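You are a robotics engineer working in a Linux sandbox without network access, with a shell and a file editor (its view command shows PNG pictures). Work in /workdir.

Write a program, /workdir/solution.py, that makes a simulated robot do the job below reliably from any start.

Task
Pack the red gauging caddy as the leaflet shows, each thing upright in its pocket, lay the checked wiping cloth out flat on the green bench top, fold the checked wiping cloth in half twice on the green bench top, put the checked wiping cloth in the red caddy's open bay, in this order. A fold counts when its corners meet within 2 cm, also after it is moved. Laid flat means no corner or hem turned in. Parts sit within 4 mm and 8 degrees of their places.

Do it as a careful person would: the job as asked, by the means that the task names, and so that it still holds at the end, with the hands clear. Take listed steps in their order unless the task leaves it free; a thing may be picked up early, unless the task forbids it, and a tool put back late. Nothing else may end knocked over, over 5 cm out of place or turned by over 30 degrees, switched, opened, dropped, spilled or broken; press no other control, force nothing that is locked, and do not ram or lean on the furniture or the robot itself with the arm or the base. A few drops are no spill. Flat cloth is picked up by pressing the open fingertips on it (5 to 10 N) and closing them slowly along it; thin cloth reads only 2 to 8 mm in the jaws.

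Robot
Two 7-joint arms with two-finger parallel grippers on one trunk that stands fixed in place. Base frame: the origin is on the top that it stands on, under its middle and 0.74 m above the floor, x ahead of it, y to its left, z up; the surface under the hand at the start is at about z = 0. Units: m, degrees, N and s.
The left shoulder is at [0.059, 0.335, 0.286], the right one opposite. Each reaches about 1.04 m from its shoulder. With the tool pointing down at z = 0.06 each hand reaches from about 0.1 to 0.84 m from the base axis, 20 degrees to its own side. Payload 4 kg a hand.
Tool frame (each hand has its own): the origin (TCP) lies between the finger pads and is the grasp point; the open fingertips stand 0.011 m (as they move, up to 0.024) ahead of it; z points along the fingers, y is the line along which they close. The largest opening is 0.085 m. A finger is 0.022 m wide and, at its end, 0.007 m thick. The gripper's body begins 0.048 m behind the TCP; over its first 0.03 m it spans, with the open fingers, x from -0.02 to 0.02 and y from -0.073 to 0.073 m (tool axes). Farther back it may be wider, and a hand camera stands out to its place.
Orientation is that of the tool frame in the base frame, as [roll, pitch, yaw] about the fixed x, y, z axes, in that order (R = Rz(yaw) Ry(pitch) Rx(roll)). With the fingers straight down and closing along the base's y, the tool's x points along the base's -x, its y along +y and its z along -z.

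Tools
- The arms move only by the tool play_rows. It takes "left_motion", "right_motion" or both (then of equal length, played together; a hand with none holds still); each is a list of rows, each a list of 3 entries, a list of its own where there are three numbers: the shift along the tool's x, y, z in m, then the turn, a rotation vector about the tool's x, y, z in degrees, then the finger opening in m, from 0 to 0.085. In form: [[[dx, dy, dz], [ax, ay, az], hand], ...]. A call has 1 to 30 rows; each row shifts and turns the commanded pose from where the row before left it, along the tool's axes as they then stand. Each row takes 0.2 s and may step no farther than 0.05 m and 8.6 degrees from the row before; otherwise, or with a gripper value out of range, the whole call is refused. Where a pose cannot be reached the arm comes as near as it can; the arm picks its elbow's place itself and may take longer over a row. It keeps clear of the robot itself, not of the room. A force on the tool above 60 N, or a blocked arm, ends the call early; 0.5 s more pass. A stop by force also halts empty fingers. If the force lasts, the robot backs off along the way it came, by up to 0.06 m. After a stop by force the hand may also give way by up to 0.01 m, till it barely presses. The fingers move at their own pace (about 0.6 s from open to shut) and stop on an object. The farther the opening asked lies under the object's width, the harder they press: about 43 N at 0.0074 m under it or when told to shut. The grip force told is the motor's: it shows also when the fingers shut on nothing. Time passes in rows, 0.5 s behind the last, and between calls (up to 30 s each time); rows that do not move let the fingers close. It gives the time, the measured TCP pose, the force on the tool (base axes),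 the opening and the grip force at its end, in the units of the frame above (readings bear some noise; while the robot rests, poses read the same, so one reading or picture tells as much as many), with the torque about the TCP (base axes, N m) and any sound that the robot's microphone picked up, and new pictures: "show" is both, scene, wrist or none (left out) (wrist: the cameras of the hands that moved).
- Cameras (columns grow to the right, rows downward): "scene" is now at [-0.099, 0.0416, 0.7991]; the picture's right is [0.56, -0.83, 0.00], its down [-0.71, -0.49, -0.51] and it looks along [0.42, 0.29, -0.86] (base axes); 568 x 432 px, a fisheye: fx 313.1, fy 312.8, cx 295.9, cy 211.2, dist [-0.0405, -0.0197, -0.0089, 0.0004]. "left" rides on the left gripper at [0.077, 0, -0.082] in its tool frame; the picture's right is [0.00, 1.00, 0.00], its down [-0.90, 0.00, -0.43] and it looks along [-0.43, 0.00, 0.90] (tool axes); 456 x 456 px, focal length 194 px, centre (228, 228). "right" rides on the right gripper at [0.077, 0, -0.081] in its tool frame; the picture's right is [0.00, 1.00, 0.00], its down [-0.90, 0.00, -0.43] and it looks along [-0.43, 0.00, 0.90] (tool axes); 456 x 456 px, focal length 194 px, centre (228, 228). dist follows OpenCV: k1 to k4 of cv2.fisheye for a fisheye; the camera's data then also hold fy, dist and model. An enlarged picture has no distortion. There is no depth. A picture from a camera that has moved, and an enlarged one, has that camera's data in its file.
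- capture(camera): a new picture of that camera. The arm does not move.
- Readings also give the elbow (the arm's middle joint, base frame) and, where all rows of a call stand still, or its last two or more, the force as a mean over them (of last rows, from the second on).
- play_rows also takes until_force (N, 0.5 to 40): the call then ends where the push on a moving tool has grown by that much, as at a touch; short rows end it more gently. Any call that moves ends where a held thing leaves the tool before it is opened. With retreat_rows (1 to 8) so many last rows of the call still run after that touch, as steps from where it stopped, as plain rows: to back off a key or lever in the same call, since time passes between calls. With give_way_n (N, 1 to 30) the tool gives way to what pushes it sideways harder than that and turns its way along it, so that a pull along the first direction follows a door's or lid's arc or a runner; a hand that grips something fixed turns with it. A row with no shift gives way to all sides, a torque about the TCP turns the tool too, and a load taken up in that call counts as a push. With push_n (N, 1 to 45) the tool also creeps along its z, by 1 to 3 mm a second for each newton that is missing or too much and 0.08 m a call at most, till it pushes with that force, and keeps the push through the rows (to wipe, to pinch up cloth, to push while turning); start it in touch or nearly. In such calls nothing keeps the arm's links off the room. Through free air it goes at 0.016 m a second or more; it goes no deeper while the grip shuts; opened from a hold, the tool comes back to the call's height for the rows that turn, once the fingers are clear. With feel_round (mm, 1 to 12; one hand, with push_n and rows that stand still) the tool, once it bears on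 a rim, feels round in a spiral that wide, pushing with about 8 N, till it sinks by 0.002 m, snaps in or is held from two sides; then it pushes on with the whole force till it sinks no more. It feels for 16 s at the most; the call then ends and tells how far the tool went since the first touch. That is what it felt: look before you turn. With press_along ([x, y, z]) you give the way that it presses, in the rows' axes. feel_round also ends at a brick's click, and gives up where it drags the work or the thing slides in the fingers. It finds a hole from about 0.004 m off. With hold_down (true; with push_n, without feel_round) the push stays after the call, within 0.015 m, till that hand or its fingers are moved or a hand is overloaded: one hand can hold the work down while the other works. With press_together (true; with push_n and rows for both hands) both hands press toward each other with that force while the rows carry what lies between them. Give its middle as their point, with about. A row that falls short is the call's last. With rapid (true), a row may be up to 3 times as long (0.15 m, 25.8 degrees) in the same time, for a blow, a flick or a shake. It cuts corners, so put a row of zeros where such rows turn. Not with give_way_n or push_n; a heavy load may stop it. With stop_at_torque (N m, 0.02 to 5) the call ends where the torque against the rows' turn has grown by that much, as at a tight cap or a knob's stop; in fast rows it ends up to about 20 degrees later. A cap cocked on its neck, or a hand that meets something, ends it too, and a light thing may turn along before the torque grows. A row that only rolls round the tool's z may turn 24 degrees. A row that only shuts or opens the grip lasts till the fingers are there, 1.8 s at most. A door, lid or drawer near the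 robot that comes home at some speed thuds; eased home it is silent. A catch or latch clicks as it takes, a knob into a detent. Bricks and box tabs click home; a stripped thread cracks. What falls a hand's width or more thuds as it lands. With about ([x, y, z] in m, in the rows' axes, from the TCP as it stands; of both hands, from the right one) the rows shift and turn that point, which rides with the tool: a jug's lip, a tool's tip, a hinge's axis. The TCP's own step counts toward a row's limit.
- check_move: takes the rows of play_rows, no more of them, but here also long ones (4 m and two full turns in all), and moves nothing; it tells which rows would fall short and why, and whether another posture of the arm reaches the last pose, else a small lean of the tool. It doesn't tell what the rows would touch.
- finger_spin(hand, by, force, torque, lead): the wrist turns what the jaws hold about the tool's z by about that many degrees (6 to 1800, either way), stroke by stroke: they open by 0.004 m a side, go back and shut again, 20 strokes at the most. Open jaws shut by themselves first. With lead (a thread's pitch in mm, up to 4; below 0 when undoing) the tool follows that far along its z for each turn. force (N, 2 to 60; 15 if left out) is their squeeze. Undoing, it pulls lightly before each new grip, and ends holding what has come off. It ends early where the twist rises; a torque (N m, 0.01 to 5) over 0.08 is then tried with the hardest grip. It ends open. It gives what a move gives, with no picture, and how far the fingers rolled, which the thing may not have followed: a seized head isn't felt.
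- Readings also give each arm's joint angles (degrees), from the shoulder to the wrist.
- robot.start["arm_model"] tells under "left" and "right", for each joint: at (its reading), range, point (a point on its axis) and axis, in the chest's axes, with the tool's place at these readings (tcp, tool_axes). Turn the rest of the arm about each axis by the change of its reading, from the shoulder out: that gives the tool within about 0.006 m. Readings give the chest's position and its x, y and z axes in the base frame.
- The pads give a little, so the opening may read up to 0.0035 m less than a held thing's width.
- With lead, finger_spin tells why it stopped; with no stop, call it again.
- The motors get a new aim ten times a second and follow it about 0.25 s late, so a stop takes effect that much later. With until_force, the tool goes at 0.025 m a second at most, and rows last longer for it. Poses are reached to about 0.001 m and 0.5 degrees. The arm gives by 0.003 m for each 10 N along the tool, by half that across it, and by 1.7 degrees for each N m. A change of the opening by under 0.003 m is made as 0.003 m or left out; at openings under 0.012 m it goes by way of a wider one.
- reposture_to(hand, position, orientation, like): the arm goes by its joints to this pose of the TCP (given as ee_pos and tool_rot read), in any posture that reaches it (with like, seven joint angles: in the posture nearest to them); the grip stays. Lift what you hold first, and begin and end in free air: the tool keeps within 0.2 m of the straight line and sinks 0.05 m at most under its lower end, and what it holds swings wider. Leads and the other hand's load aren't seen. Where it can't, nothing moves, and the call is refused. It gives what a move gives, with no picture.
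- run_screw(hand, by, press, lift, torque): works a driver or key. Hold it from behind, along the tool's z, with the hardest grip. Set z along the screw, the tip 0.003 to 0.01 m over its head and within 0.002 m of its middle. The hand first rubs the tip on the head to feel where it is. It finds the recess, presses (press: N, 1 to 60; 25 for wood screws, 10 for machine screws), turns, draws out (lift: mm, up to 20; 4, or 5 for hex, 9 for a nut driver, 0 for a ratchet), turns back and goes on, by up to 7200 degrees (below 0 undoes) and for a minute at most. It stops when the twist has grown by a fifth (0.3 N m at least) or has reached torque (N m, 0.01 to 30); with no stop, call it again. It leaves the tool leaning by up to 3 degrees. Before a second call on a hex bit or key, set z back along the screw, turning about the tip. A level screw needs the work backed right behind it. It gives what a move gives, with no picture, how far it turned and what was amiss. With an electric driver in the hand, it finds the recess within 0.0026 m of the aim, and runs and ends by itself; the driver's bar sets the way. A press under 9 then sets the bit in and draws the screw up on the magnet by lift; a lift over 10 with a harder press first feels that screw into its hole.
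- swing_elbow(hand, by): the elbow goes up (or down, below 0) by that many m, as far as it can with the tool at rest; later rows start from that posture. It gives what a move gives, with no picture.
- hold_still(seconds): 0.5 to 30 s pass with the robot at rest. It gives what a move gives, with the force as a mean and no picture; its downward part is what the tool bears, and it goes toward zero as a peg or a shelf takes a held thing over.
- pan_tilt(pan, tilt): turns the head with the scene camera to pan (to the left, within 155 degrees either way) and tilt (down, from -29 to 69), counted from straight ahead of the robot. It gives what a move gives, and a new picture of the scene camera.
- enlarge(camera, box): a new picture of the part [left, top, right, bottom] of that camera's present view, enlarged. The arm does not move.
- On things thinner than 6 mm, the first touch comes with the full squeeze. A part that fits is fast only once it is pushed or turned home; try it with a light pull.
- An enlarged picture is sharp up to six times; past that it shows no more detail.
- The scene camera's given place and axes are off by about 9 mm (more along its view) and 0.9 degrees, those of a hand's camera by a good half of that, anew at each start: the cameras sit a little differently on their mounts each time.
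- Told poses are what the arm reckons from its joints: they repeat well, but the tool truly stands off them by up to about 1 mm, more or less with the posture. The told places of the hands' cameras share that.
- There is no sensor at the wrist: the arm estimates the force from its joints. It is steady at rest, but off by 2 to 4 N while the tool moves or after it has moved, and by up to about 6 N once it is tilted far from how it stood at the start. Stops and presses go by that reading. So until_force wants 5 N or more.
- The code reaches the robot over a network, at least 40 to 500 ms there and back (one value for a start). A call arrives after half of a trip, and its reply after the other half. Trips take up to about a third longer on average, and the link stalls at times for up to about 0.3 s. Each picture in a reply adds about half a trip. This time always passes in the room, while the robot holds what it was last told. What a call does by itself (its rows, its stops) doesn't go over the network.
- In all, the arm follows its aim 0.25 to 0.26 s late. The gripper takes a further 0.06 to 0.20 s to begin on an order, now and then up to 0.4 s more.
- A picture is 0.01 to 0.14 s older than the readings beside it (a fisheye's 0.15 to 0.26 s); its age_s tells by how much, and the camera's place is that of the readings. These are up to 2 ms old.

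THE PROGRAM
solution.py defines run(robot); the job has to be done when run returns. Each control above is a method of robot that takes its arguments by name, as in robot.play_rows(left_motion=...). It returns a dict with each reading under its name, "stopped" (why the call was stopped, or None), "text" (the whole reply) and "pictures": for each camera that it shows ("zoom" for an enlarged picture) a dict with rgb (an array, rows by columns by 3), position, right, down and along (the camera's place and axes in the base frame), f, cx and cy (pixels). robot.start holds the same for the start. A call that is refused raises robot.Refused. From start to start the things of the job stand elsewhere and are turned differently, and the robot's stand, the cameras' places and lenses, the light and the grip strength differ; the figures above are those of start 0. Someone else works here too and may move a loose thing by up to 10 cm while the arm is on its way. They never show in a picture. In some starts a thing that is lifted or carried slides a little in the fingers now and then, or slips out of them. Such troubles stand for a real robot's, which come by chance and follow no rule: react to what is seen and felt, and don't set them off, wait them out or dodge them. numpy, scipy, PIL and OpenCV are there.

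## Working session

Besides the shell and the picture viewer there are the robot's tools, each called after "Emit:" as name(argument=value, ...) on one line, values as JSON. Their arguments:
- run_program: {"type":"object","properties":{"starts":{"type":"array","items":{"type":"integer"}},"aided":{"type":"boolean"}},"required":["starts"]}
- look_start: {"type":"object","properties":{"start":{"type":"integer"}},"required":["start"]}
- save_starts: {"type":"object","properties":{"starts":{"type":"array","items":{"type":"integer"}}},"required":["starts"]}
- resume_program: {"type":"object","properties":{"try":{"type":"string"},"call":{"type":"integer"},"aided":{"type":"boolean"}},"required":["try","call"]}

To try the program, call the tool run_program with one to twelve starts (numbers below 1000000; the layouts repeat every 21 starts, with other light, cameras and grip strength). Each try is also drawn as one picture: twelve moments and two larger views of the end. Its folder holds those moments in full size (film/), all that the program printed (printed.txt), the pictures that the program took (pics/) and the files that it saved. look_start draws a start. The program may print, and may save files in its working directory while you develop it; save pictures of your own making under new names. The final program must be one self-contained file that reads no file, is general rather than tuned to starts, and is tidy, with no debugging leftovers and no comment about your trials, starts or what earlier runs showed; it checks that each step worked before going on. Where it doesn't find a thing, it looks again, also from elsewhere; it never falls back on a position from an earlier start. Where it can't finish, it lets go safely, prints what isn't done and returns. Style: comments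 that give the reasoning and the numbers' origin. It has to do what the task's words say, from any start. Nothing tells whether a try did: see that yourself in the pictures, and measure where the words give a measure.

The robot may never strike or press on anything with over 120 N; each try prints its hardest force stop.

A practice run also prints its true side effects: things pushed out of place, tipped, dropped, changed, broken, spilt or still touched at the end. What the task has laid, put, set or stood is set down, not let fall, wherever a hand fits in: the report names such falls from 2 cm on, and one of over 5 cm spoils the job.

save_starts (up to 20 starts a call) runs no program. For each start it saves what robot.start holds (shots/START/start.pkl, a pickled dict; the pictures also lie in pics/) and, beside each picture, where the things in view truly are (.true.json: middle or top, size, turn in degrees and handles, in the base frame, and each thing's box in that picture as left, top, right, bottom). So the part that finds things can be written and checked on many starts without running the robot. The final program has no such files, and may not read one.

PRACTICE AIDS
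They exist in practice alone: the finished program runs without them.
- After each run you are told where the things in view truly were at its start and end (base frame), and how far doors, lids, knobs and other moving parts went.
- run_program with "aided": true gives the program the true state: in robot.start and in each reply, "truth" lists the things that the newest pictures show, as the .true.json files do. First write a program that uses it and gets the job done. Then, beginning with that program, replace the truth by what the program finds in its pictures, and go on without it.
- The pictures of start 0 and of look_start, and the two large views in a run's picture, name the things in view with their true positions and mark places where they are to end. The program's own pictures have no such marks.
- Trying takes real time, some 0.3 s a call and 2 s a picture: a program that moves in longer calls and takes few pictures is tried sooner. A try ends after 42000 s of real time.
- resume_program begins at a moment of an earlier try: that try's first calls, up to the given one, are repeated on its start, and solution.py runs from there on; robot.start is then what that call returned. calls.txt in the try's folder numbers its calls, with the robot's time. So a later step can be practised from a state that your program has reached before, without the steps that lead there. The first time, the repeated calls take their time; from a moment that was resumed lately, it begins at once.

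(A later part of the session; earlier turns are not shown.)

```bash
cd /workdir && cat lib2.py lib3.py lib4.py e6.py e7.py
```

```text
DAT=open('data.jsonl','w')
def watch(b):
    p=uv(0.30,-0.08,0.22); d=unit(flat(uv(0.77,0.1)-p)); R=ori(az(d)+180,-d*58)
    b.go('right',[(b.pose('right')[0]*[1,1,0]+Z*0.36,None,0),(np.array([0.28,0.0,0.36]),None,0)])
    b.last=b.r.reposture_to(hand='right',position=p.tolist(),orientation=Rot.from_matrix(R).as_euler('xyz',degrees=True).tolist())
    b.cam=b.r.capture(camera='right')['pictures']['right']
def top(b,tag,c=None,z=0.27):
    c=flat(np.array(cloth(b.last)['centre'])) if c is None else c
    psi=az(c-BASE['left'])+180; p=c+dirn(psi)*0.035+Z*z
    b.go('left',[(b.pose('left')[0]*[1,1,0]+Z*0.12,None,None),(p,ori(psi),0.085)])
    r=b.r.enlarge(camera='left',box=[78,0,378,300]); pic=r['pictures']['zoom']
    import cv2; name='top_%03d_%s.png'%(b.last['t'],tag); cv2.imwrite(name,pic['rgb'][:,:,::-1])
    print(json.dumps(dict(file=name,cloth=cloth(b.last),cam={k:np.array(x).tolist() for k,x in pic.items() if k!='rgb'})),file=DAT,flush=True)
def iron(b,p,d,w1=0.07,n=5):
    """p: where the trailing pad pins"""
    w0=0.012; R=ori(head(p,d,rel('left',p,split(b.pose('left')[1])[0]))); z=touch(b,p+d*w0/2,R,w0)
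    way=[(flat(p)+d*w/2+Z*(z+tip(w)),R,float(w)) for w in np.linspace(w0,w1,9)[1:]]
    b.go('left',way+way[-1:],push_n=n); b.go('left',[(way[-1][0]+Z*0.04,R,w1)]); say(b,'ironed')
def open_flap(b,k,hf,over_,od):
    for a,c2,w in[(12,14,32),(12,12,30),(14,16,36),(10,16,32)]:
        C=corners(b.last); T=sq(*square(C,(1,3))); (e,n),(e1,n1),d=hems(C,k,T)
        p=flat(C[k])+e*a/1000+n*c2/1000; turn=wrap(az(e1)-az(e))
        psi,g=grab(b,p,n,w/1000,turn); C1=corners(b.last)
        b.go('left',[(p+Z*0.07+d*0.012,ori(psi),0)],step=0.02); C2=corners(b.last); spy(b,p+Z*0.02,25)
        mv=np.linalg.norm(C2[3]-C1[3]); ok=C2[k,2]>0.02 and mv<0.008 and g<0.0035
        log('TRY',k,(a,c2,w),'z %.0f mv %.0f turn %.0f'%(C2[k,2]*1000,mv*1000,turn),ok)
        if ok:
            o=unit(unit(-n1)*(1-od)-e1*od); q=T[k]+e1*a/1000+n1*(c2+w/2)/1000+o*over_
            swing(b,p,q,hf*np.linalg.norm(T[k]-p)/2,psi,turn,zend=0.008,first=3); say(b,'end'); spy(b,uv(.77,.1),60)
            release(b,0,-n1); say(b,'let go'); iron(b,q+n1*0.04,-n1)
            C=corners(b.last); log('FLAP',k,'err',mm((C[k]-T[k])@BM.T),'open',cloth(b.last)['lies_open']); top(b,'flap%d'%k); return
        b.go('left',[(p+Z*0.03,None,0),(p+Z*0.03,None,0.04),(p+Z*0.06,None,0.04)],step=0.02)
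def fold1(b,a1,s1,h1,a2,h2,both):
    C=corners(b.last); m,th=square(C); T=sq(m,th); d=unit(T[1]-T[2]); e=unit(T[3]-T[2])
    p=flat(C[2])+e*0.013+d*0.014; psi,g=grab(b,p,d,0.034)
    q=T[1]+e*(0.013-s1)-d*a1; swing(b,p,q,h1,psi,0); say(b,'end'); release(b,0,d); say(b,'let go'); offs(b,'F1a',[(2,1)],d); top(b,'f1a')
    C=corners(b.last); e0=unit(flat(C[2]-C[3])); n=np.cross(Z,e0)*np.sign(np.cross(Z,e0)@d); turn=wrap(az(-e)-az(e0))
    p=flat(C[3])+e0*0.013+n*0.014; psi,g=grab(b,p,n,0.034,turn)
    c0=flat(C[0])+d*0.004*(C[0,2]>0.006)
    q=c0-e*0.010-d*a2; swing(b,p,q,h2,psi,turn); say(b,'end'); release(b,0,d); offs(b,'F1b',[(2,1),(3,0)],d)
    iron(b,q-d*0.04,d); offs(b,'F1i',[(2,1),(3,0)],d); C=corners(b.last)
    if C[2,2]>0.014: iron(b,flat(C[2])+e*0.013-d*0.04,d); offs(b,'F1j',[(2,1),(3,0)],d)
    top(b,'f1'); spy(b,uv(.77,.15),50)
    if both:
        for s in(0.03,0.155,0.28):
            C=corners(b.last); t=flat(C[1])+e*s-d*0.148; touch(b,t,ori(head(t,e,180)),0.04,0.04); b.go('left',[(t+Z*0.07,None,None)])
        offs(b,'F1c',[(2,1),(3,0)],d); top(b,'f1c'); spy(b,uv(.77,.15),50)
def fold2(b,a,ins,w,h,aim):
    """near edge (1,2) onto the far one (0,3)"""
    C=corners(b.last); d=-unit(flat(C[1]+C[2]-C[0]-C[3])); e=-np.cross(Z,d)
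    c=flat(C[1]+C[2])/2; p=c+e*a+d*ins; psi,g=grab(b,p,d,w)
    q=flat(C[0]+C[3])/2+e*a-d*aim; swing(b,p,q,h,psi,0,zend=0.012); say(b,'end'); spy(b,uv(.85,.15),40)
    release(b,0,d); offs(b,'F2',[(3,0),(2,0),(1,0)],d); spy(b,uv(.85,.15),40)
    iron(b,q-d*0.045,d,0.08); offs(b,'F2i',[(3,0),(2,0),(1,0)],d); top(b,'f2'); spy(b,uv(.85,.15),40)
    return d,e
def near_lean(t,z):
    r=flat(t-BASE['left']); n=np.linalg.norm(r)
    for a in range(0,40):
        if np.hypot(n+0.31*np.sin(np.radians(a)),z+0.31*np.cos(np.radians(a))-0.286)>0.258 and n+0.31*np.sin(np.radians(a))>0.17: break
    return r/n*a
def stow(b,d,e,kind,ins,w):
    C=corners(b.last); p=flat(C.mean(0))+e*0.08-d*(0.162-ins)
    psi=az(-V)+wrap(az(d)-45); R=ori(psi); z=touch(b,p,R,w,0.045); spy(b,p,40)
    ws=list(np.arange(w-0.009,0.011,-0.009))+[0]
    r=b.last=b.r.play_rows(left_motion=[[[0,0,0],[0,0,0],w]]*2+[[[0,0,0],[0,0,0],float(x)] for x in ws],push_n=6); b.g['left']=0
    log('  spine grab touch %.1f -> %.1f'%(z*1000,r['left_grip_width']*1000)); offs(b,'SP',[(3,0),(2,0),(1,0)],d)
    def at(u,z,v=0.146):
        t=uv(u,v); R=ori(-45,near_lean(t,z+0.024)); return (t+Z*z-R[:,2]*0.024,R,0)
    u0=p@U; h=[0.07,0.11,0.20,0.20][kind]
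    if kind<2: way=[at(u0-0.05,h*0.8),at(0.62,h),at(0.56,h)]
    else: way=[at(u0+0.02,0.07),at(u0+0.07,0.14),at(u0+0.09,h),at(0.62,h)]
    b.go('left',way,step=0.015); offs(b,'lift',[(3,0),(2,0),(1,0)],U); spy(b,uv(0.62,0.146,0.08),70)
    way=[[at(0.48,h),at(0.43,0.05),at(0.392,0.016)],[at(0.47,h),at(0.42,0.06),at(0.392,0.016)],
         [at(0.52,h),at(0.52,0.155),at(0.50,0.115),at(0.45,0.065),at(0.392,0.016)],
         [at(0.39,h),at(0.39,0.155),at(0.41,0.115),at(0.46,0.065),at(0.518,0.016)]][kind]
    b.go('left',way[:-2],step=0.015); b.r.capture(camera='right'); b.go('left',way[-2:],step=0.012); offs(b,'down',[(3,0),(2,0),(1,0)],U)
    t,R,_=way[-1]; b.go('left',[(t,R,0.03),(t,R,0.03),(t-R[:,2]*0.08,R,0.03)],step=0.015); say(b,'in bay'); offs(b,'BAY',[(3,0),(2,0),(1,0)],U)
    top(b,'bay',uv(0.50,0.146),0.22)
def go2(b,wl,wr,step=0.02,**k):
    P={h:b.pose(h) for h in('left','right')}; out={'left':[],'right':[]}
    for a,c in zip(wl,wr):
        W={'left':a,'right':c}
        n=max(1,*[int(np.ceil(max(np.linalg.norm(W[h][0]-P[h][0])/step,Rot.from_matrix(P[h][1].T@W[h][1]).magnitude()/np.radians(8)))) for h in W])
        for h in W:
            (p,R),(q,Q,g)=P[h],W[h]; rv=Rot.from_matrix(R.T@Q).as_rotvec()/n; b.g[h]=g
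            for i in range(n): out[h].append([(R.T@(q-p)/n).tolist(),np.degrees(rv).tolist(),float(g)]); R=R@Rot.from_rotvec(rv).as_matrix()
            P[h]=(q,Q)
    for i in range(0,len(out['left']),30):
        b.last=b.r.play_rows(left_motion=out['left'][i:i+30],right_motion=out['right'][i:i+30],**k)
        if b.last['stopped']: log('STOP2',b.last['stopped']); break
    for h in P:
        e=b.pose(h)[0]-P[h][0]
        if np.linalg.norm(e)>0.006: log(h,'SHORT2',mm(e@BM.T),b.last[h+'_joint angles'])
def at_tip(t,R,w=0.0):
    """TCP that puts the lowest edge of the fingertips at height t[2]"""
    return t-R[:,2]*tip(w)+Z*0.011*abs(R[2,0])
def nip(b,h,p,R,w,force=6,z0=0.04):
    p=flat(p); b.go(h,[(at_tip(p+Z*z0,R,w),R,w),(at_tip(p+Z*0.009,R,w),R,w)]); f0=b.last[h+'_ft_force'][2]
    b.go(h,[(at_tip(p-Z*0.006,R,w),R,w)],until_force=5.0); q=b.pose(h)[0]; z=q[2]-at_tip(p,R,w)[2]; f1=b.last[h+'_ft_force'][2]
    ws=list(np.arange(w-0.009,0.011,-0.009))+[0]
    r=b.last=b.r.play_rows(**{h+'_motion':[[[0,0,0],[0,0,0],w]]*2+[[[0,0,0],[0,0,0],float(x)] for x in ws]},push_n=force,press_along=(R.T@-Z).tolist()); b.g[h]=0
    log('  nip',h,'w %.0f touch %.1f F %.1f %.1f %.1f moved %s -> %.1f'%(w*1000,z*1000,f0,f1,r[h+'_ft_force'][2],mm((b.pose(h)[0]-q)@BM.T),r[h+'_grip_width']*1000),r['stopped'] or '')
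    return r[h+'_grip_width']
def flapA(b,hf,over_,slack):
    k=2
    for a,c2,w in[(12,14,32),(12,12,30),(14,16,36),(10,16,32)]:
        C=corners(b.last); T=sq(*square(C,(1,3))); (e,n),(e1,n1),d=hems(C,k,T)
        p=flat(C[k])+e*a/1000+n*c2/1000; turn=wrap(az(e1)-az(e))
        psi,g=grab(b,p,n,w/1000,turn); C1=corners(b.last)
        b.go('left',[(p+Z*0.06+d*0.012+e*0.005,ori(psi),0)],step=0.02); C2=corners(b.last)
        mv=np.linalg.norm(C2[3]-C1[3]); ok=C2[k,2]>0.015 and mv<0.008 and g<0.0045
        log('TRY',k,(a,c2,w),'g %.1f z %.0f mv %.0f'%(g*1000,C2[k,2]*1000,mv*1000),ok)
        if ok:
            q=T[k]+e1*(a/1000+slack)+n1*(c2+w/2)/1000-n1*over_
            swing(b,p,q,hf*np.linalg.norm(T[k]-p)/2,psi,turn,zend=0.008,first=2); release(b,0,-n1); iron(b,q+n1*0.04,-n1)
            C=corners(b.last); log('FLAP',k,'err',mm((C[k]-T[k])@BM.T),'open',cloth(b.last)['lies_open']); top(b,'flap2'); break
        b.go('left',[(p+Z*0.03,None,0),(p+Z*0.03,None,0.04),(p+Z*0.06,None,0.04)],step=0.02)
    for s in(0.05,0.15,0.25):
        if cloth(b.last)['lies_open']>0.85: return
        C=corners(b.last); e=unit(flat(C[2]-C[1])); o=np.cross(e,Z); iron(b,flat(C[1])+e*s-o*0.028,o,0.08); log('PLOUGH',s,cloth(b.last)['lies_open']); top(b,'plough')
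def place(b,M,TH):
    for i in range(4):
        C=corners(b.last); m,th=square(C); log('FLAT m',mm(m@BM.T),'th %.0f'%(th-45),'short',mm([L/2**.5-np.linalg.norm(flat(C[k])-m) for k in range(4)]),'z',mm(C[:,2]),cloth(b.last)['lies_open'],cloth(b.last)['top_z'])
        if i==3 or np.linalg.norm(M-m)<0.012 and abs(th-TH)<5: return
        d=unit(M-m); o=d*min(0.06,np.linalg.norm(M-m))
        slide(b,m+o,np.cross(Z,d),M+rotz(o,TH-th),np.clip(TH-th,-25,25))
def mountain1(b,w,lean,kind):
    C=corners(b.last); m,th=square(C); e=dirn(th); d=np.cross(Z,e)
    pl,pr=m+e*(L/2-0.014),m-e*(L/2-0.016); RL,RR=ori(th+180),ori(th+180,-e*lean)
    nip(b,'left',pl,RL,w)
    b.go('right',[(at_tip(pr-d*0.05+Z*0.18,RR),RR,w),(at_tip(pr+Z*0.12,RR),RR,w)]); nip(b,'right',pr,RR,w); say(b,'nipped')
    log('elbows',b.last['left_elbow'],b.last['right_elbow'])
    def both(path,g=0.0,**k): go2(b,[(at_tip(pl-e*0.001+d*s+Z*z,RL),RL,g) for s,z in path],[(at_tip(pr+e*0.001+d*s+Z*z,RR),RR,g) for s,z in path],**k)
    both([(-0.01,0.04),(-0.06,0.11),(-0.11,0.155),(-0.135,0.155)]); say(b,'hang'); b.r.capture(camera='scene'); b.r.capture(camera='left')
    both([[(-0.13,0.14),(-0.09,0.12),(-0.04,0.08),(0.01,0.035),(0.03,0.008)],[(-0.125,0.135),(-0.06,0.105),(0.0,0.05),(0.04,0.008)]][kind],step=0.012); offs(b,'M1 down',[(2,1),(3,0)],-d)
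    s=[0.03,0.04][kind]; both([(s,0.008),(s,0.008),(s,0.06)],0.03); offs(b,'M1',[(2,1),(3,0)],-d)
    b.go('right',[(at_tip(pr-d*0.02+Z*0.18,RR),RR,0)]); b.go('right',[(uv(0.30,-0.08,0.22),b.Rspy,0)]); b.cam=b.r.capture(camera='right')['pictures']['right']
    top(b,'m1'); spy(b,m,60)
def mountain2(b,w,a,kind):
    C=corners(b.last); e=unit(flat(C[0]+C[3]-C[1]-C[2])); d=np.cross(Z,e)
    p=flat(C.mean(0))+d*a; R=ori(az(e)-90); nip(b,'left',p,R,w); spy(b,p,50)
    R1=ori(-45); v=0.146-0.08+a
    b.go('left',[(p+Z*0.10,R,0),(p+Z*0.18,R,0),(uv(0.81,v,0.18),R1,0)],step=0.015); offs(b,'M2 hang',[(3,0),(2,0),(1,0)],U); spy(b,uv(0.81,v,0.1),55)
    path=[[(0.805,0.14),(0.765,0.12),(0.715,0.08),(0.665,0.035),(0.64,0.01)],[(0.80,0.135),(0.735,0.105),(0.675,0.05),(0.63,0.01)]][kind]
    way=[(uv(u,v,z+0.024),R1,0) for u,z in path]; b.go('left',way,step=0.012); offs(b,'M2 down',[(3,0),(2,0),(1,0)],U)
    release(b,0,U); offs(b,'M2',[(3,0),(2,0),(1,0)],U); spy(b,uv(0.7,0.146),45); top(b,'m2')
    return uv(path[-1][0],0.146)
def stow2(b,p,w):
    R=ori(-45); nip(b,'left',p,R,w,z0=0.05)
    def at(u,z,v=0.146):
        t=uv(u,v); R=ori(-45,near_lean(t,z+0.024)); return (t+Z*z-R[:,2]*0.024,R,0)
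    b.go('left',[at(p@U-0.01,0.055),at(0.58,0.075),at(0.54,0.075)],step=0.012); spy(b,uv(0.6,0.146,0.05),70)
    way=[at(0.48,0.07),at(0.43,0.05),at(0.392,0.016)]; b.go('left',way,step=0.012)
    t,R,_=way[-1]; b.go('left',[(t,R,0.03),(t,R,0.03),(t-R[:,2]*0.08,R,0.03)],step=0.015); say(b,'in bay'); offs(b,'BAY',[(3,0),(2,0),(1,0)],U)
    top(b,'bay',uv(0.50,0.146),0.22)
import os
def ticket(n,tag):
    try:
        for i in range(100):
            try: os.mkdir('/tmp/ticket_%s_%d'%(tag,i)); return i%n
            except FileExistsError: pass
    except Exception as e: log('ticket',e)
    return int.from_bytes(os.urandom(2),'big')%n
P4=[(3,0),(2,0),(1,0)]
def spread(b,tag):
    C=corners(b.last); D=np.linalg.norm(C[:,None]-C[None],axis=2); Q=(C-[C[0,0],C[0,1],0])@BM.T
    log('%-6s max %.0f | %s | open %.2f top %.0f'%(tag,D.max()*1000,' '.join(mm(Q[k]) for k in(0,3,2,1)),cloth(b.last)['lies_open'],cloth(b.last)['top_z']*1000))
def strip(b):
    C=corners(b.last); e=unit(flat(C[0]+C[3]-C[1]-C[2])); return C,e,np.cross(Z,e)
def valley2(b,a,ins,w,h,aim,F=8):
    C,e,d=strip(b); p=flat(C[1]+C[2])/2+d*a+e*ins; psi=az(e)-90; nip(b,'left',p,ori(psi),w,F)
    q=flat(C[0]+C[3])/2+d*a-e*aim; swing(b,p,q,h,psi,0,zend=0.012); spread(b,'end'); spy(b,q,40)
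    release(b,0,e); spread(b,'let go'); iron(b,q-e*0.045,e,0.08); spread(b,'F2'); spy(b,q-e*0.03,40); top(b,'f2')
    C=corners(b.last); return flat(C[0]+C[3])/2+d*0.08-e*0.162,e
def mount2(b,pre,a,w,F,v=0.146):
    C,e,d=strip(b); R=ori(az(e)-90); m=flat(C.mean(0))
    for s in pre:
        nip(b,'left',m+d*s,R,w,F); b.go('left',[(b.pose('left')[0]+Z*0.002,R,w),(m+d*s+Z*0.06,R,w)]); spy(b,m,45)
    p=m+d*a; nip(b,'left',p,R,w,F); spy(b,p,45); R1=ori(-45); v+=a-0.08
    b.go('left',[(p+Z*0.10,R,0),(p+Z*0.18,R,0),(uv(0.86,v,0.18),R1,0)],step=0.015); spread(b,'hang'); spy(b,uv(0.86,v,0.1),50)
    path=[(0.845,0.135),(0.80,0.125),(0.745,0.095),(0.69,0.05),(0.65,0.01)]
    b.go('left',[(uv(u,v,z+0.024),R1,0) for u,z in path],step=0.02)
    release(b,0,U); spread(b,'F2'); spy(b,uv(0.72,0.146),45); top(b,'f2')
    return uv(0.65-0.015,0.146),U
def stow3(b,s,e,w,ins,press,h=0.075):
    """s: middle of the spine's outer side"""
    R=ori(az(e)-90); p=s+e*ins
    if press: nip(b,'left',p,R,w,z0=0.05)
    else:
        t=at_tip(p+Z*0.008,R,w); b.go('left',[(t+Z*0.05,R,w),(t,R,w)],step=0.02); b.go('left',[(at_tip(p+Z*0.008,R,x),R,float(x)) for x in list(np.arange(w-0.009,0.011,-0.009))+[0,0]])
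        log('  soft',b.last['left_grip_width'])
    spread(b,'held'); spy(b,p,40)
    def at(u,z,v=0.146):
        t=uv(u,v); R=ori(-45,near_lean(t,z+0.024)); return (t+Z*z-R[:,2]*0.024,R,0)
    b.go('left',[at(p@U-0.02,0.03,p@V),at(0.61,h)] if p@U>0.70 else [at(p@U-0.01,0.055)],step=0.012); spread(b,'lifted')
    b.go('left',[at(0.58,h),at(0.52,h)],step=0.012); spread(b,'wall'); spy(b,uv(0.6,0.146,0.05),70)
    way=[at(0.48,h),at(0.43,0.05),at(0.392,0.016)]; b.go('left',way,step=0.012)
    t,R,_=way[-1]; b.go('left',[(t,R,0.03),(t,R,0.03),(t-R[:,2]*0.08,R,0.03)],step=0.015); spread(b,'BAY')
    top(b,'bay',uv(0.50,0.146),0.22)
def run(robot):
    b=Bot(robot); v=variant(robot); say(b,'start'); watch(b); b.Rspy=b.pose('right')[1]
    C=corners(b.last); m,th=square(C,(1,3))
    slide(b,m,flat(C[3]-C[1]),uv(0.81,0.09),np.clip(45+10-th,-30,0))
    flapA(b,[0.55,0.8][v%2],[0.025,0.04][v//2%2],[0.0,0.012][v//4%2]); open_flap(b,0,0.8,0.01,0.5)
    place(b,uv(0.765,0.095),48); top(b,'flat')
    mountain1(b,[0.038,0.046][v//2%2],35,v%2)
    p=mountain2(b,[0.045,0.055][v//4%2],[0.08,0.06][v//2%2],v%2)
    stow2(b,p+U*0.005,0.045)
def run(robot):
    b=Bot(robot); b.g['right']=0; v=ticket(6,'e7'); log('VARIANT',v,time.strftime('%H:%M:%S')); b.last=robot.hold_still(seconds=0.5)
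    r=robot.capture(camera='right'); b.cam=r['pictures']['right']; b.last=robot.play_rows(left_motion=[[[0,0,0],[0,0,0],0.085]],show='wrist')
    if v<2: s,e=valley2(b,[0.08,0.055][v],0.016,0.038,0.10,0.045); stow3(b,s,e,0.05,0.017,v==0)
    else:
        pre,a=[([],0.04),([0.015],0.06),([0.015,0.05],0.08),([],0.08)][v-2]
        s,e=mount2(b,pre,a,0.038,10); stow3(b,s,e,0.045,0.015,False)
    log('done',time.strftime('%H:%M:%S'))
```

Emit:
resume_program(try="012_start0", call=57, aided=true)

```text
start 0: the program ran to its end; ended at 167 s after 27 calls; force stops 0; side effects: none; picture: runs/013_start0/film.png
truly, at the start (base frame, m): dip bottle middle [0.298, 0.128, 0.048], turned -137.0 degrees; dip bottle middle [0.243, 0.079, 0.048], turned -117.0 degrees; dip tape middle [0.052, 0.214, 0.032], turned -108.0 degrees; water paste tub middle [0.218, -0.088, 0.026], turned 87.0 degrees; fuel paste tub middle [0.141, 0.153, 0.029], turned -145.0 degrees; dip weight middle [0.173, 0.233, 0.044], turned -79.0 degrees; safety torch middle [0.194, 0.035, 0.048], turned 150.0 degrees; cased thermometer middle [0.117, -0.018, 0.072], turned -135.0 degrees; checked wiping cloth middle [0.543, 0.629, 0.004], its own corners [[0.499, 0.669, 0.002], [0.331, 0.567, 0.014], [0.634, 0.62, 0.002], [0.751, 0.679, 0.001]], 69% lying open; green bench top top [0.403, 0.304, 0.0], turned -135.0 degrees; red caddy's open bay top [0.218, 0.425, 0.004], turned -135.0 degrees; leaflet middle [0.519, 0.106, 0.133], turned -142.0 degrees; gauging caddy middle [0.269, 0.375, 0.019], turned -135.0 degrees
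truly, at the end (base frame, m): dip bottle middle [0.298, 0.128, 0.048], turned -137.0 degrees; dip bottle middle [0.243, 0.079, 0.048], turned -117.0 degrees; dip tape middle [0.052, 0.214, 0.032], turned -108.0 degrees; water paste tub middle [0.218, -0.088, 0.026], turned 87.0 degrees; fuel paste tub middle [0.141, 0.153, 0.029], turned -145.0 degrees; dip weight middle [0.173, 0.233, 0.044], turned -79.0 degrees; safety torch middle [0.194, 0.035, 0.048], turned 150.0 degrees; cased thermometer middle [0.117, -0.018, 0.072], turned -135.0 degrees; checked wiping cloth middle [0.222, 0.429, 0.012], its own corners [[0.339, 0.434, 0.005], [0.27, 0.381, 0.009], [0.324, 0.457, 0.038], [0.329, 0.422, 0.008]], 26% lying open; green bench top top [0.403, 0.304, 0.0], turned -135.0 degrees; red caddy's open bay top [0.218, 0.425, 0.004], turned -135.0 degrees; gauging caddy middle [0.269, 0.375, 0.019], turned -135.0 degrees; leaflet middle [0.519, 0.106, 0.133], turned -142.0 degrees
```

Emit:
resume_program(try="012_start0", call=57, aided=true)

```text
start 0: the program ran to its end; ended at 170 s after 26 calls; force stops 0; side effects: none; picture: runs/014_start0/film.png
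truly, at the start (base frame, m): dip bottle middle [0.298, 0.128, 0.048], turned -137.0 degrees; dip bottle middle [0.243, 0.079, 0.048], turned -117.0 degrees; dip tape middle [0.052, 0.214, 0.032], turned -108.0 degrees; water paste tub middle [0.218, -0.088, 0.026], turned 87.0 degrees; fuel paste tub middle [0.141, 0.153, 0.029], turned -145.0 degrees; dip weight middle [0.173, 0.233, 0.044], turned -79.0 degrees; safety torch middle [0.194, 0.035, 0.048], turned 150.0 degrees; cased thermometer middle [0.117, -0.018, 0.072], turned -135.0 degrees; checked wiping cloth middle [0.543, 0.629, 0.004], its own corners [[0.499, 0.669, 0.002], [0.331, 0.567, 0.014], [0.634, 0.62, 0.002], [0.751, 0.679, 0.001]], 69% lying open; green bench top top [0.403, 0.304, 0.0], turned -135.0 degrees; red caddy's open bay top [0.218, 0.425, 0.004], turned -135.0 degrees; leaflet middle [0.519, 0.106, 0.133], turned -142.0 degrees; gauging caddy middle [0.269, 0.375, 0.019], turned -135.0 degrees
truly, at the end (base frame, m): dip bottle middle [0.298, 0.128, 0.048], turned -137.0 degrees; dip bottle middle [0.243, 0.079, 0.048], turned -117.0 degrees; dip tape middle [0.052, 0.214, 0.032], turned -108.0 degrees; water paste tub middle [0.218, -0.088, 0.026], turned 87.0 degrees; fuel paste tub middle [0.141, 0.153, 0.029], turned -145.0 degrees; dip weight middle [0.173, 0.233, 0.044], turned -79.0 degrees; safety torch middle [0.194, 0.035, 0.048], turned 150.0 degrees; cased thermometer middle [0.117, -0.018, 0.072], turned -135.0 degrees; checked wiping cloth middle [0.216, 0.424, 0.011], its own corners [[0.312, 0.47, 0.047], [0.28, 0.435, 0.009], [0.292, 0.484, 0.021], [0.323, 0.453, 0.017]], 28% lying open; green bench top top [0.403, 0.304, 0.0], turned -135.0 degrees;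 red caddy's open bay top [0.218, 0.425, 0.004], turned -135.0 degrees; gauging caddy middle [0.269, 0.375, 0.019], turned -135.0 degrees; leaflet middle [0.519, 0.106, 0.133], turned -142.0 degrees
```

```bash
cd /workdir; cat runs/013_start0/log.txt runs/014_start0/log.txt; ls runs/013_start0 runs/013_start0/pics | tail -50; ls /tmp | grep ticket
```

```text
VARIANT 0 17:39:54
  nip left w 38 touch 1.9 F 0.4 1.2 9.4 moved 1,0,1 -> 2.9 
end    max 172 | 0,0,1 -11,-6,4 -70,8,6 -168,-40,1 | open 0.31 top 36
let go max 193 | 0,0,1 -11,-6,4 14,24,1 -168,-40,1 | open 0.32 top 35
ironed  t=134 real=272 w=80.5 978,4,1 807,-12,1 996,24,1 965,-1,4 0.32 0.035
F2     max 192 | 0,0,1 -13,-4,4 18,21,1 -171,-16,1 | open 0.32 top 35
  nip left w 50 touch 4.4 F -0.3 1.0 5.9 moved 0,1,2 -> 4.0 
held   max 201 | 0,0,1 -13,-6,4 16,21,1 -180,-22,1 | open 0.30 top 37
lifted max 181 | 0,0,1 -13,-4,4 18,20,1 -162,16,14 | open 0.26 top 88
wall   max 148 | 0,0,1 -13,-5,4 17,21,1 -127,-10,15 | open 0.24 top 92
BAY    max 98 | 0,0,5 -16,-1,8 6,27,38 -86,11,9 | open 0.26 top 41
done 17:49:01
VARIANT 1 17:50:05
  nip left w 38 touch 2.0 F -0.1 1.0 8.9 moved 2,0,1 -> 2.9 
end    max 40 | 0,0,1 -11,-6,3 -39,-6,10 -37,10,6 | open 0.27 top 41
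let go max 53 | 0,0,1 -11,-6,4 3,21,11 -48,8,6 | open 0.28 top 39
ironed  t=134 real=258 w=80.5 934,4,1 894,16,6 945,33,1 924,-2,4 0.29 0.039
F2     max 54 | 0,0,1 -10,-6,4 11,30,1 -40,13,6 | open 0.29 top 39
  soft 0.004
held   max 54 | 0,0,1 -11,-6,4 6,37,3 -45,20,5 | open 0.26 top 40
lifted max 51 | 0,0,1 -11,-4,4 6,37,1 -43,26,5 | open 0.21 top 101
wall   max 57 | 0,0,1 -11,-6,5 -7,37,2 -54,16,8 | open 0.23 top 101
BAY    max 61 | 0,0,47 -4,-20,17 -4,24,21 -47,-2,9 | open 0.28 top 47
done 18:00:02
runs/013_start0:
calls.txt
data.jsonl
film
film.png
log.txt
pics
printed.txt
solution.py
top_137_f2.png
top_166_bay.png

runs/013_start0/pics:
074_zoom.json
074_zoom.png
076_right.json
076_right.png
077_left.json
077_left.png
084_zoom.json
084_zoom.png
091_zoom.json
091_zoom.png
094_zoom.json
094_zoom.png
099_zoom.json
099_zoom.png
102_zoom.json
102_zoom.png
107_zoom.json
107_zoom.png
ticket_e7_0
ticket_e7_1
```

```bash
cd /workdir && cat mm.py spyl.py mk.py; python mm.py /tmp/a.png 4 380 runs/013_start0/pics/084_zoom.png runs/013_start0/pics/091_zoom.png runs/013_start0/top_137_f2.png runs/013_start0/top_166_bay.png runs/014_start0/pics/08[4]_zoom.png runs/014_start0/pics/091_zoom.png runs/014_start0/top_*_f2.png runs/014_start0/top_*_bay.png; ls runs/014_start0/pics
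```

```text
import sys,cv2,numpy as np,glob
# usage: mm.py out cols size files...
out,cols,size=sys.argv[1],int(sys.argv[2]),int(sys.argv[3])
ims=[]
for f in sys.argv[4:]:
    im=cv2.imread(f); s=size/max(im.shape[:2])
    im=cv2.resize(im,None,fx=s,fy=s,interpolation=cv2.INTER_AREA if s<1 else cv2.INTER_CUBIC)
    c=np.zeros((size,size,3),np.uint8); c[:im.shape[0],:im.shape[1]]=im[:size,:size]
    cv2.putText(c,f.split('/')[-1][:-4],(4,14),0,0.45,(0,255,255),1)
    ims.append(c)
while len(ims)%cols: ims.append(ims[0]*0)
cv2.imwrite(out,np.vstack([np.hstack(ims[i:i+cols]) for i in range(0,len(ims),cols)]))
import json,sys,glob
for f in sorted(glob.glob(sys.argv[1]+'/pics/*zoom.png')):
    j=json.load(open(f[:-4]+'.json')); p=j.get('position') or j['camera']['position']
    if p[1]<0.25: print(f)
# mk.py exp.py start...  -> solution.py = lib0 + lib1 + VAR table + exp
import sys,pickle
tab={}
for i,s in enumerate(sys.argv[2:]):
    d=pickle.load(open(f'shots/{s}/start.pkl','rb')); tab[d['left_ee_pos'][1]]=i
open('solution.py','w').write(open('lib0.py').read()+open('lib1.py').read()+open('lib2.py').read()+open('lib3.py').read()+open('lib4.py').read()+'\nVAR=%r\ndef variant(robot): return VAR[min(VAR,key=lambda k:abs(k-robot.start["left_ee_pos"][1]))]\n'%tab+open(sys.argv[1]).read())
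print(len(tab))
075_zoom.json
075_zoom.png
077_right.json
077_right.png
078_left.json
078_left.png
085_zoom.json
085_zoom.png
092_zoom.json
092_zoom.png
095_zoom.json
095_zoom.png
099_zoom.json
099_zoom.png
102_zoom.json
102_zoom.png
107_zoom.json
107_zoom.png[ WARN:0@0.057] global loadsave.cpp:275 findDecoder imread_('runs/014_start0/pics/08[4]_zoom.png'): can't open/read file: check file path/integrity
Traceback (most recent call last):
  File "/workdir/mm.py", line 6, in <module>
    im=cv2.imread(f); s=size/max(im.shape[:2])
                                 ^^^^^^^^
AttributeError: 'NoneType' object has no attribute 'shape'
```

View /tmp/a.png

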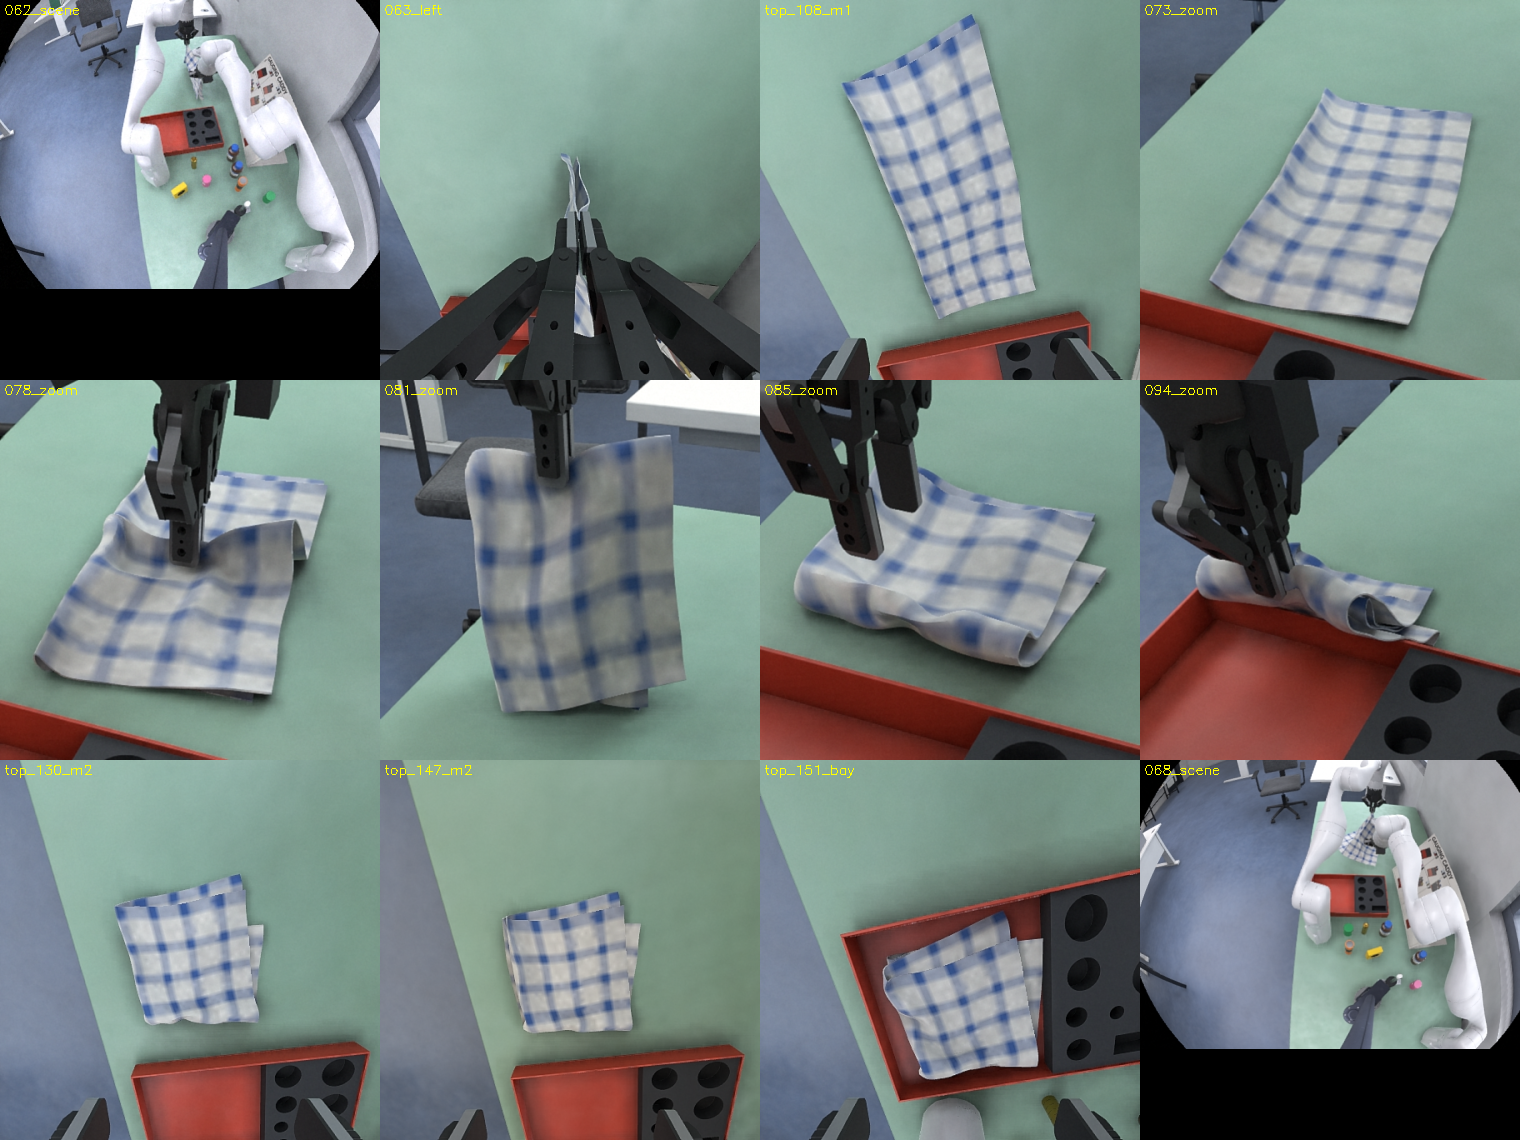

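```bash
cd /workdir && python mm.py /tmp/a.png 4 380 runs/013_start0/pics/084_zoom.png runs/013_start0/pics/091_zoom.png runs/013_start0/top_137_f2.png runs/013_start0/top_166_bay.png runs/014_start0/pics/085_zoom.png runs/014_start0/pics/092_zoom.png runs/014_start0/top_*_f2.png runs/014_start0/top_*_bay.png
```

```text
(no output)
```

View /tmp/a.png

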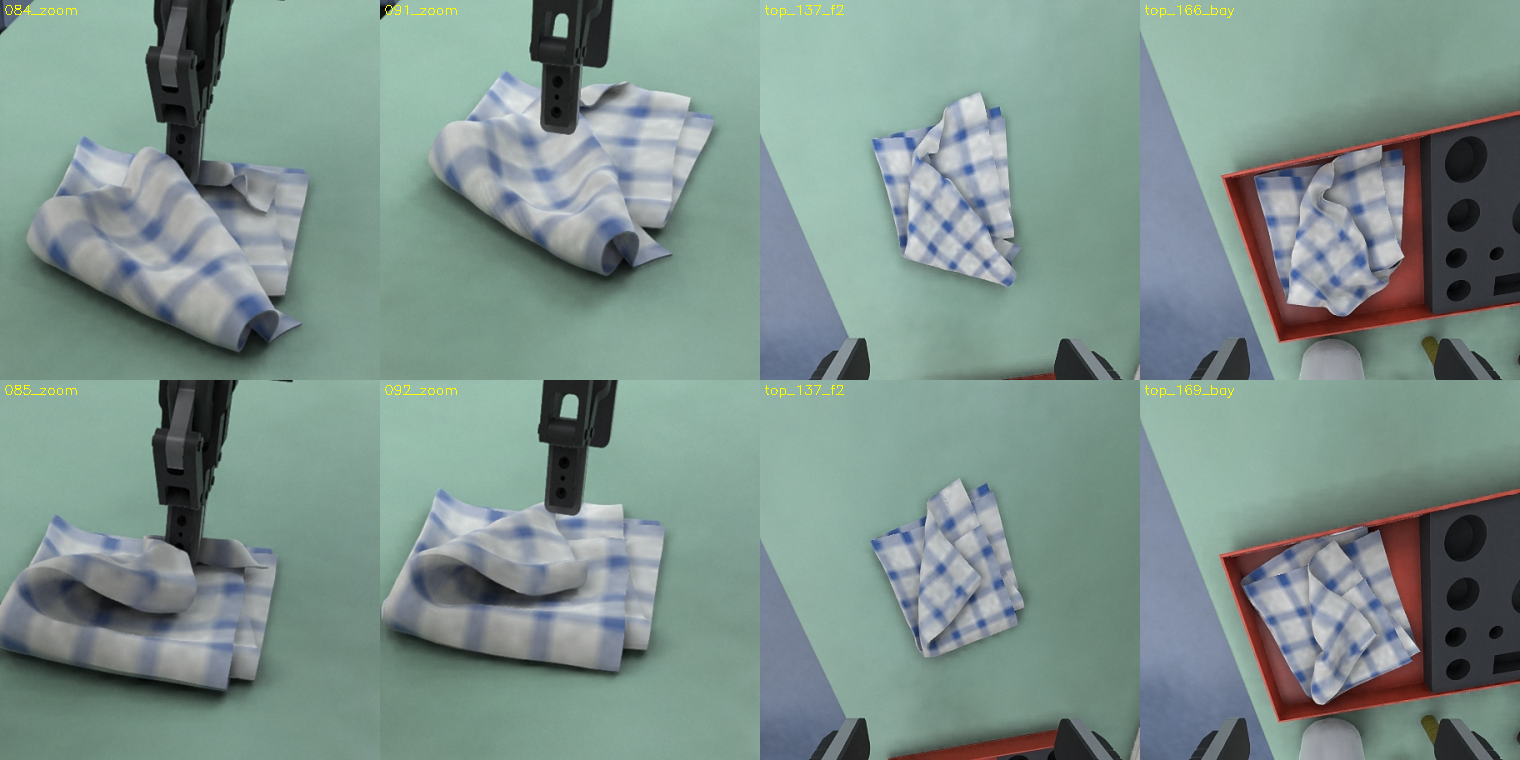

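```bash
cd /workdir && for d in runs/012_*; do echo $d; grep -E "^M1 |^M2|^BAY|nip left" $d/log.txt; done; cat lg.sh
```

```text
runs/012_start0
  nip left w 38 touch 1.4 F -0.9 1.6 6.9 moved 2,-1,1 -> 2.3 
M1 down 2-1:10,-8,10 3-0:3,-9,6 0.51 0.023
M1 2-1:10,-8,10 3-0:3,-9,6 0.53 0.018
  nip left w 45 touch 1.8 F 0.6 1.8 7.0 moved 1,-1,5 -> 4.0 
M2 hang 3-0:45,13,17 2-0:21,-33,26 1-0:6,-6,3 0.09 0.173
M2 down 3-0:-16,-5,5 2-0:-71,-28,1 1-0:-8,5,1 0.26 0.051
M2 3-0:-17,-6,5 2-0:-72,-27,1 1-0:-8,4,1 0.28 0.032
  nip left w 45 touch 3.1 F 0.4 2.5 6.0 moved 0,0,3 -> 10.1 
BAY 3-0:-28,-11,12 2-0:-33,-37,13 1-0:-4,0,5 0.28 0.036
runs/012_start1
  nip left w 38 touch 2.0 F -0.7 -0.1 5.9 moved 2,0,1 -> 2.3 
M1 down 2-1:8,-7,10 3-0:4,-10,6 0.51 0.024
M1 2-1:9,-6,12 3-0:4,-10,6 0.53 0.017
  nip left w 45 touch 2.0 F 1.1 2.3 6.1 moved 2,0,2 -> 4.1 
M2 hang 3-0:47,4,15 2-0:13,-36,27 1-0:-2,5,3 0.1 0.172
M2 down 3-0:-15,-5,7 2-0:-38,-28,1 1-0:-3,17,1 0.27 0.04
M2 3-0:-15,-5,7 2-0:-38,-28,1 1-0:-3,17,1 0.29 0.031
  nip left w 45 touch 3.2 F 1.9 3.5 7.2 moved 0,-1,2 -> 12.5 
BAY 3-0:-13,-4,12 2-0:-16,-28,5 1-0:1,16,5 0.27 0.036
runs/012_start10
  nip left w 46 touch 2.1 F -1.0 0.0 5.3 moved 2,-1,2 -> 2.4 
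M1 down 2-1:256,-148,10 3-0:12,-49,11 0.52 0.048
M1 2-1:256,-148,10 3-0:12,-49,11 0.53 0.048
  nip left w 55 touch 3.7 F 1.6 2.0 7.1 moved 1,0,4 -> 4.1 
M2 hang 3-0:31,-54,76 2-0:-19,-172,11 1-0:39,16,1 0.2 0.175
M2 down 3-0:-24,-33,18 2-0:51,-137,23 1-0:17,30,1 0.27 0.045
M2 3-0:-24,-41,19 2-0:40,-138,23 1-0:6,30,1 0.29 0.049
  nip left w 45 touch 2.6 F -0.2 1.1 5.6 moved 1,0,2 -> 4.1 
BAY 3-0:-46,-23,24 2-0:122,-96,33 1-0:83,1,29 0.35 0.054
runs/012_start11
  nip left w 46 touch 1.6 F 1.0 1.8 6.0 moved 1,1,2 -> 2.8 
M1 down 2-1:19,-8,4 3-0:3,-10,5 0.51 0.04
M1 2-1:20,-9,3 3-0:3,-11,5 0.53 0.019
  nip left w 55 touch 1.7 F 0.4 1.6 6.9 moved 0,0,4 -> 11.5 
M2 hang 3-0:-64,55,19 2-0:-64,33,19 1-0:-237,49,1 0.24 0.175
M2 down 3-0:-118,-6,2 2-0:-120,-18,3 1-0:-241,8,1 0.25 0.047
M2 3-0:-122,-12,2 2-0:-125,-23,3 1-0:-247,7,1 0.28 0.04
  nip left w 45 touch 6.2 F 0.7 3.2 6.0 moved 0,0,0 -> 2.8 
BAY 3-0:-86,11,7 2-0:-67,12,11 1-0:-12,129,1 0.31 0.059
runs/012_start2
  nip left w 46 touch 2.7 F -0.3 1.2 5.4 moved 2,0,2 -> 2.9 
M1 down 2-1:51,-20,1 3-0:3,2,3 0.5 0.021
M1 2-1:53,-16,3 3-0:3,2,3 0.54 0.019
  nip left w 45 touch 2.5 F 0.2 1.0 6.7 moved 1,0,2 -> 3.5 
M2 hang 3-0:21,7,19 2-0:-16,-13,1 1-0:-13,36,1 0.12 0.166
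M2 down 3-0:5,-1,8 2-0:-44,-10,1 1-0:-16,37,1 0.23 0.04
M2 3-0:6,-1,7 2-0:-45,-10,1 1-0:-17,37,1 0.25 0.028
  nip left w 45 touch 3.6 F -1.3 2.1 7.7 moved 0,0,3 -> 11.3 
BAY 3-0:3,7,12 2-0:14,-13,22 1-0:1,32,20 0.3 0.033
runs/012_start7
  nip left w 46 touch 2.2 F 0.3 1.7 6.0 moved 1,0,2 -> 2.8 
M1 down 2-1:249,-171,13 3-0:11,-9,6 0.53 0.058
M1 2-1:249,-171,13 3-0:12,-8,7 0.54 0.056
  nip left w 45 touch 3.5 F 0.7 2.8 6.1 moved 1,0,2 -> 3.2 
M2 hang 3-0:-13,-60,75 2-0:-129,-158,24 1-0:-85,66,105 0.2 0.178
M2 down 3-0:-9,-60,23 2-0:23,-186,24 1-0:-78,45,1 0.25 0.059
M2 3-0:-19,-60,24 2-0:-11,-180,22 1-0:-93,53,1 0.26 0.051
  nip left w 45 touch 5.2 F 1.3 2.3 7.1 moved 0,0,3 -> 3.7 
BAY 3-0:21,-56,6 2-0:167,-117,10 1-0:-74,10,5 0.27 0.061
runs/012_start8
  nip left w 38 touch 1.9 F 0.5 0.1 5.8 moved 1,0,1 -> 2.9 
M1 down 2-1:9,-8,8 3-0:3,-9,5 0.51 0.023
M1 2-1:9,-8,10 3-0:3,-9,5 0.52 0.017
  nip left w 55 touch 2.1 F 1.2 2.1 5.9 moved 1,0,4 -> 10.8 
M2 hang 3-0:-99,11,8 2-0:-112,-21,13 1-0:-209,38,1 0.19 0.172
M2 down 3-0:-89,-59,19 2-0:-95,-92,1 1-0:-185,-35,1 0.27 0.065
M2 3-0:-90,-60,17 2-0:-97,-95,1 1-0:-188,-37,1 0.3 0.045
  nip left w 45 touch 1.9 F 2.6 3.5 5.8 moved 0,0,2 -> 4.1 
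BAY 3-0:-72,-72,11 2-0:-71,-91,5 1-0:-4,5,7 0.27 0.049
runs/012_start9
  nip left w 38 touch 2.0 F -0.8 0.7 5.8 moved 0,0,1 -> 2.8 
M1 down 2-1:248,-167,12 3-0:8,-27,5 0.53 0.044
M1 2-1:249,-167,10 3-0:8,-27,5 0.54 0.044
  nip left w 55 touch 2.5 F -0.1 3.3 5.0 moved 0,0,4 -> 2.5 
M2 hang 3-0:62,-41,60 2-0:-35,-189,10 1-0:31,30,1 0.25 0.186
M2 down 3-0:-8,3,24 2-0:1,-190,7 1-0:72,1,1 0.27 0.05
M2 3-0:-13,12,16 2-0:-8,-191,7 1-0:63,1,1 0.3 0.039
  nip left w 45 touch 2.7 F 0.8 3.4 6.2 moved 0,0,4 -> 3.6 
BAY 3-0:-18,-12,7 2-0:89,-231,15 1-0:148,-143,10 0.3 0.057
# lg.sh batch pattern starts...
b=$1; p=$2; shift 2
for s in "$@"; do echo "== $s"; grep -E "$p" runs/${b}_start$s/log.txt | sed 's/t=[0-9]* real=[0-9]* //' | cut -c1-110; done
```

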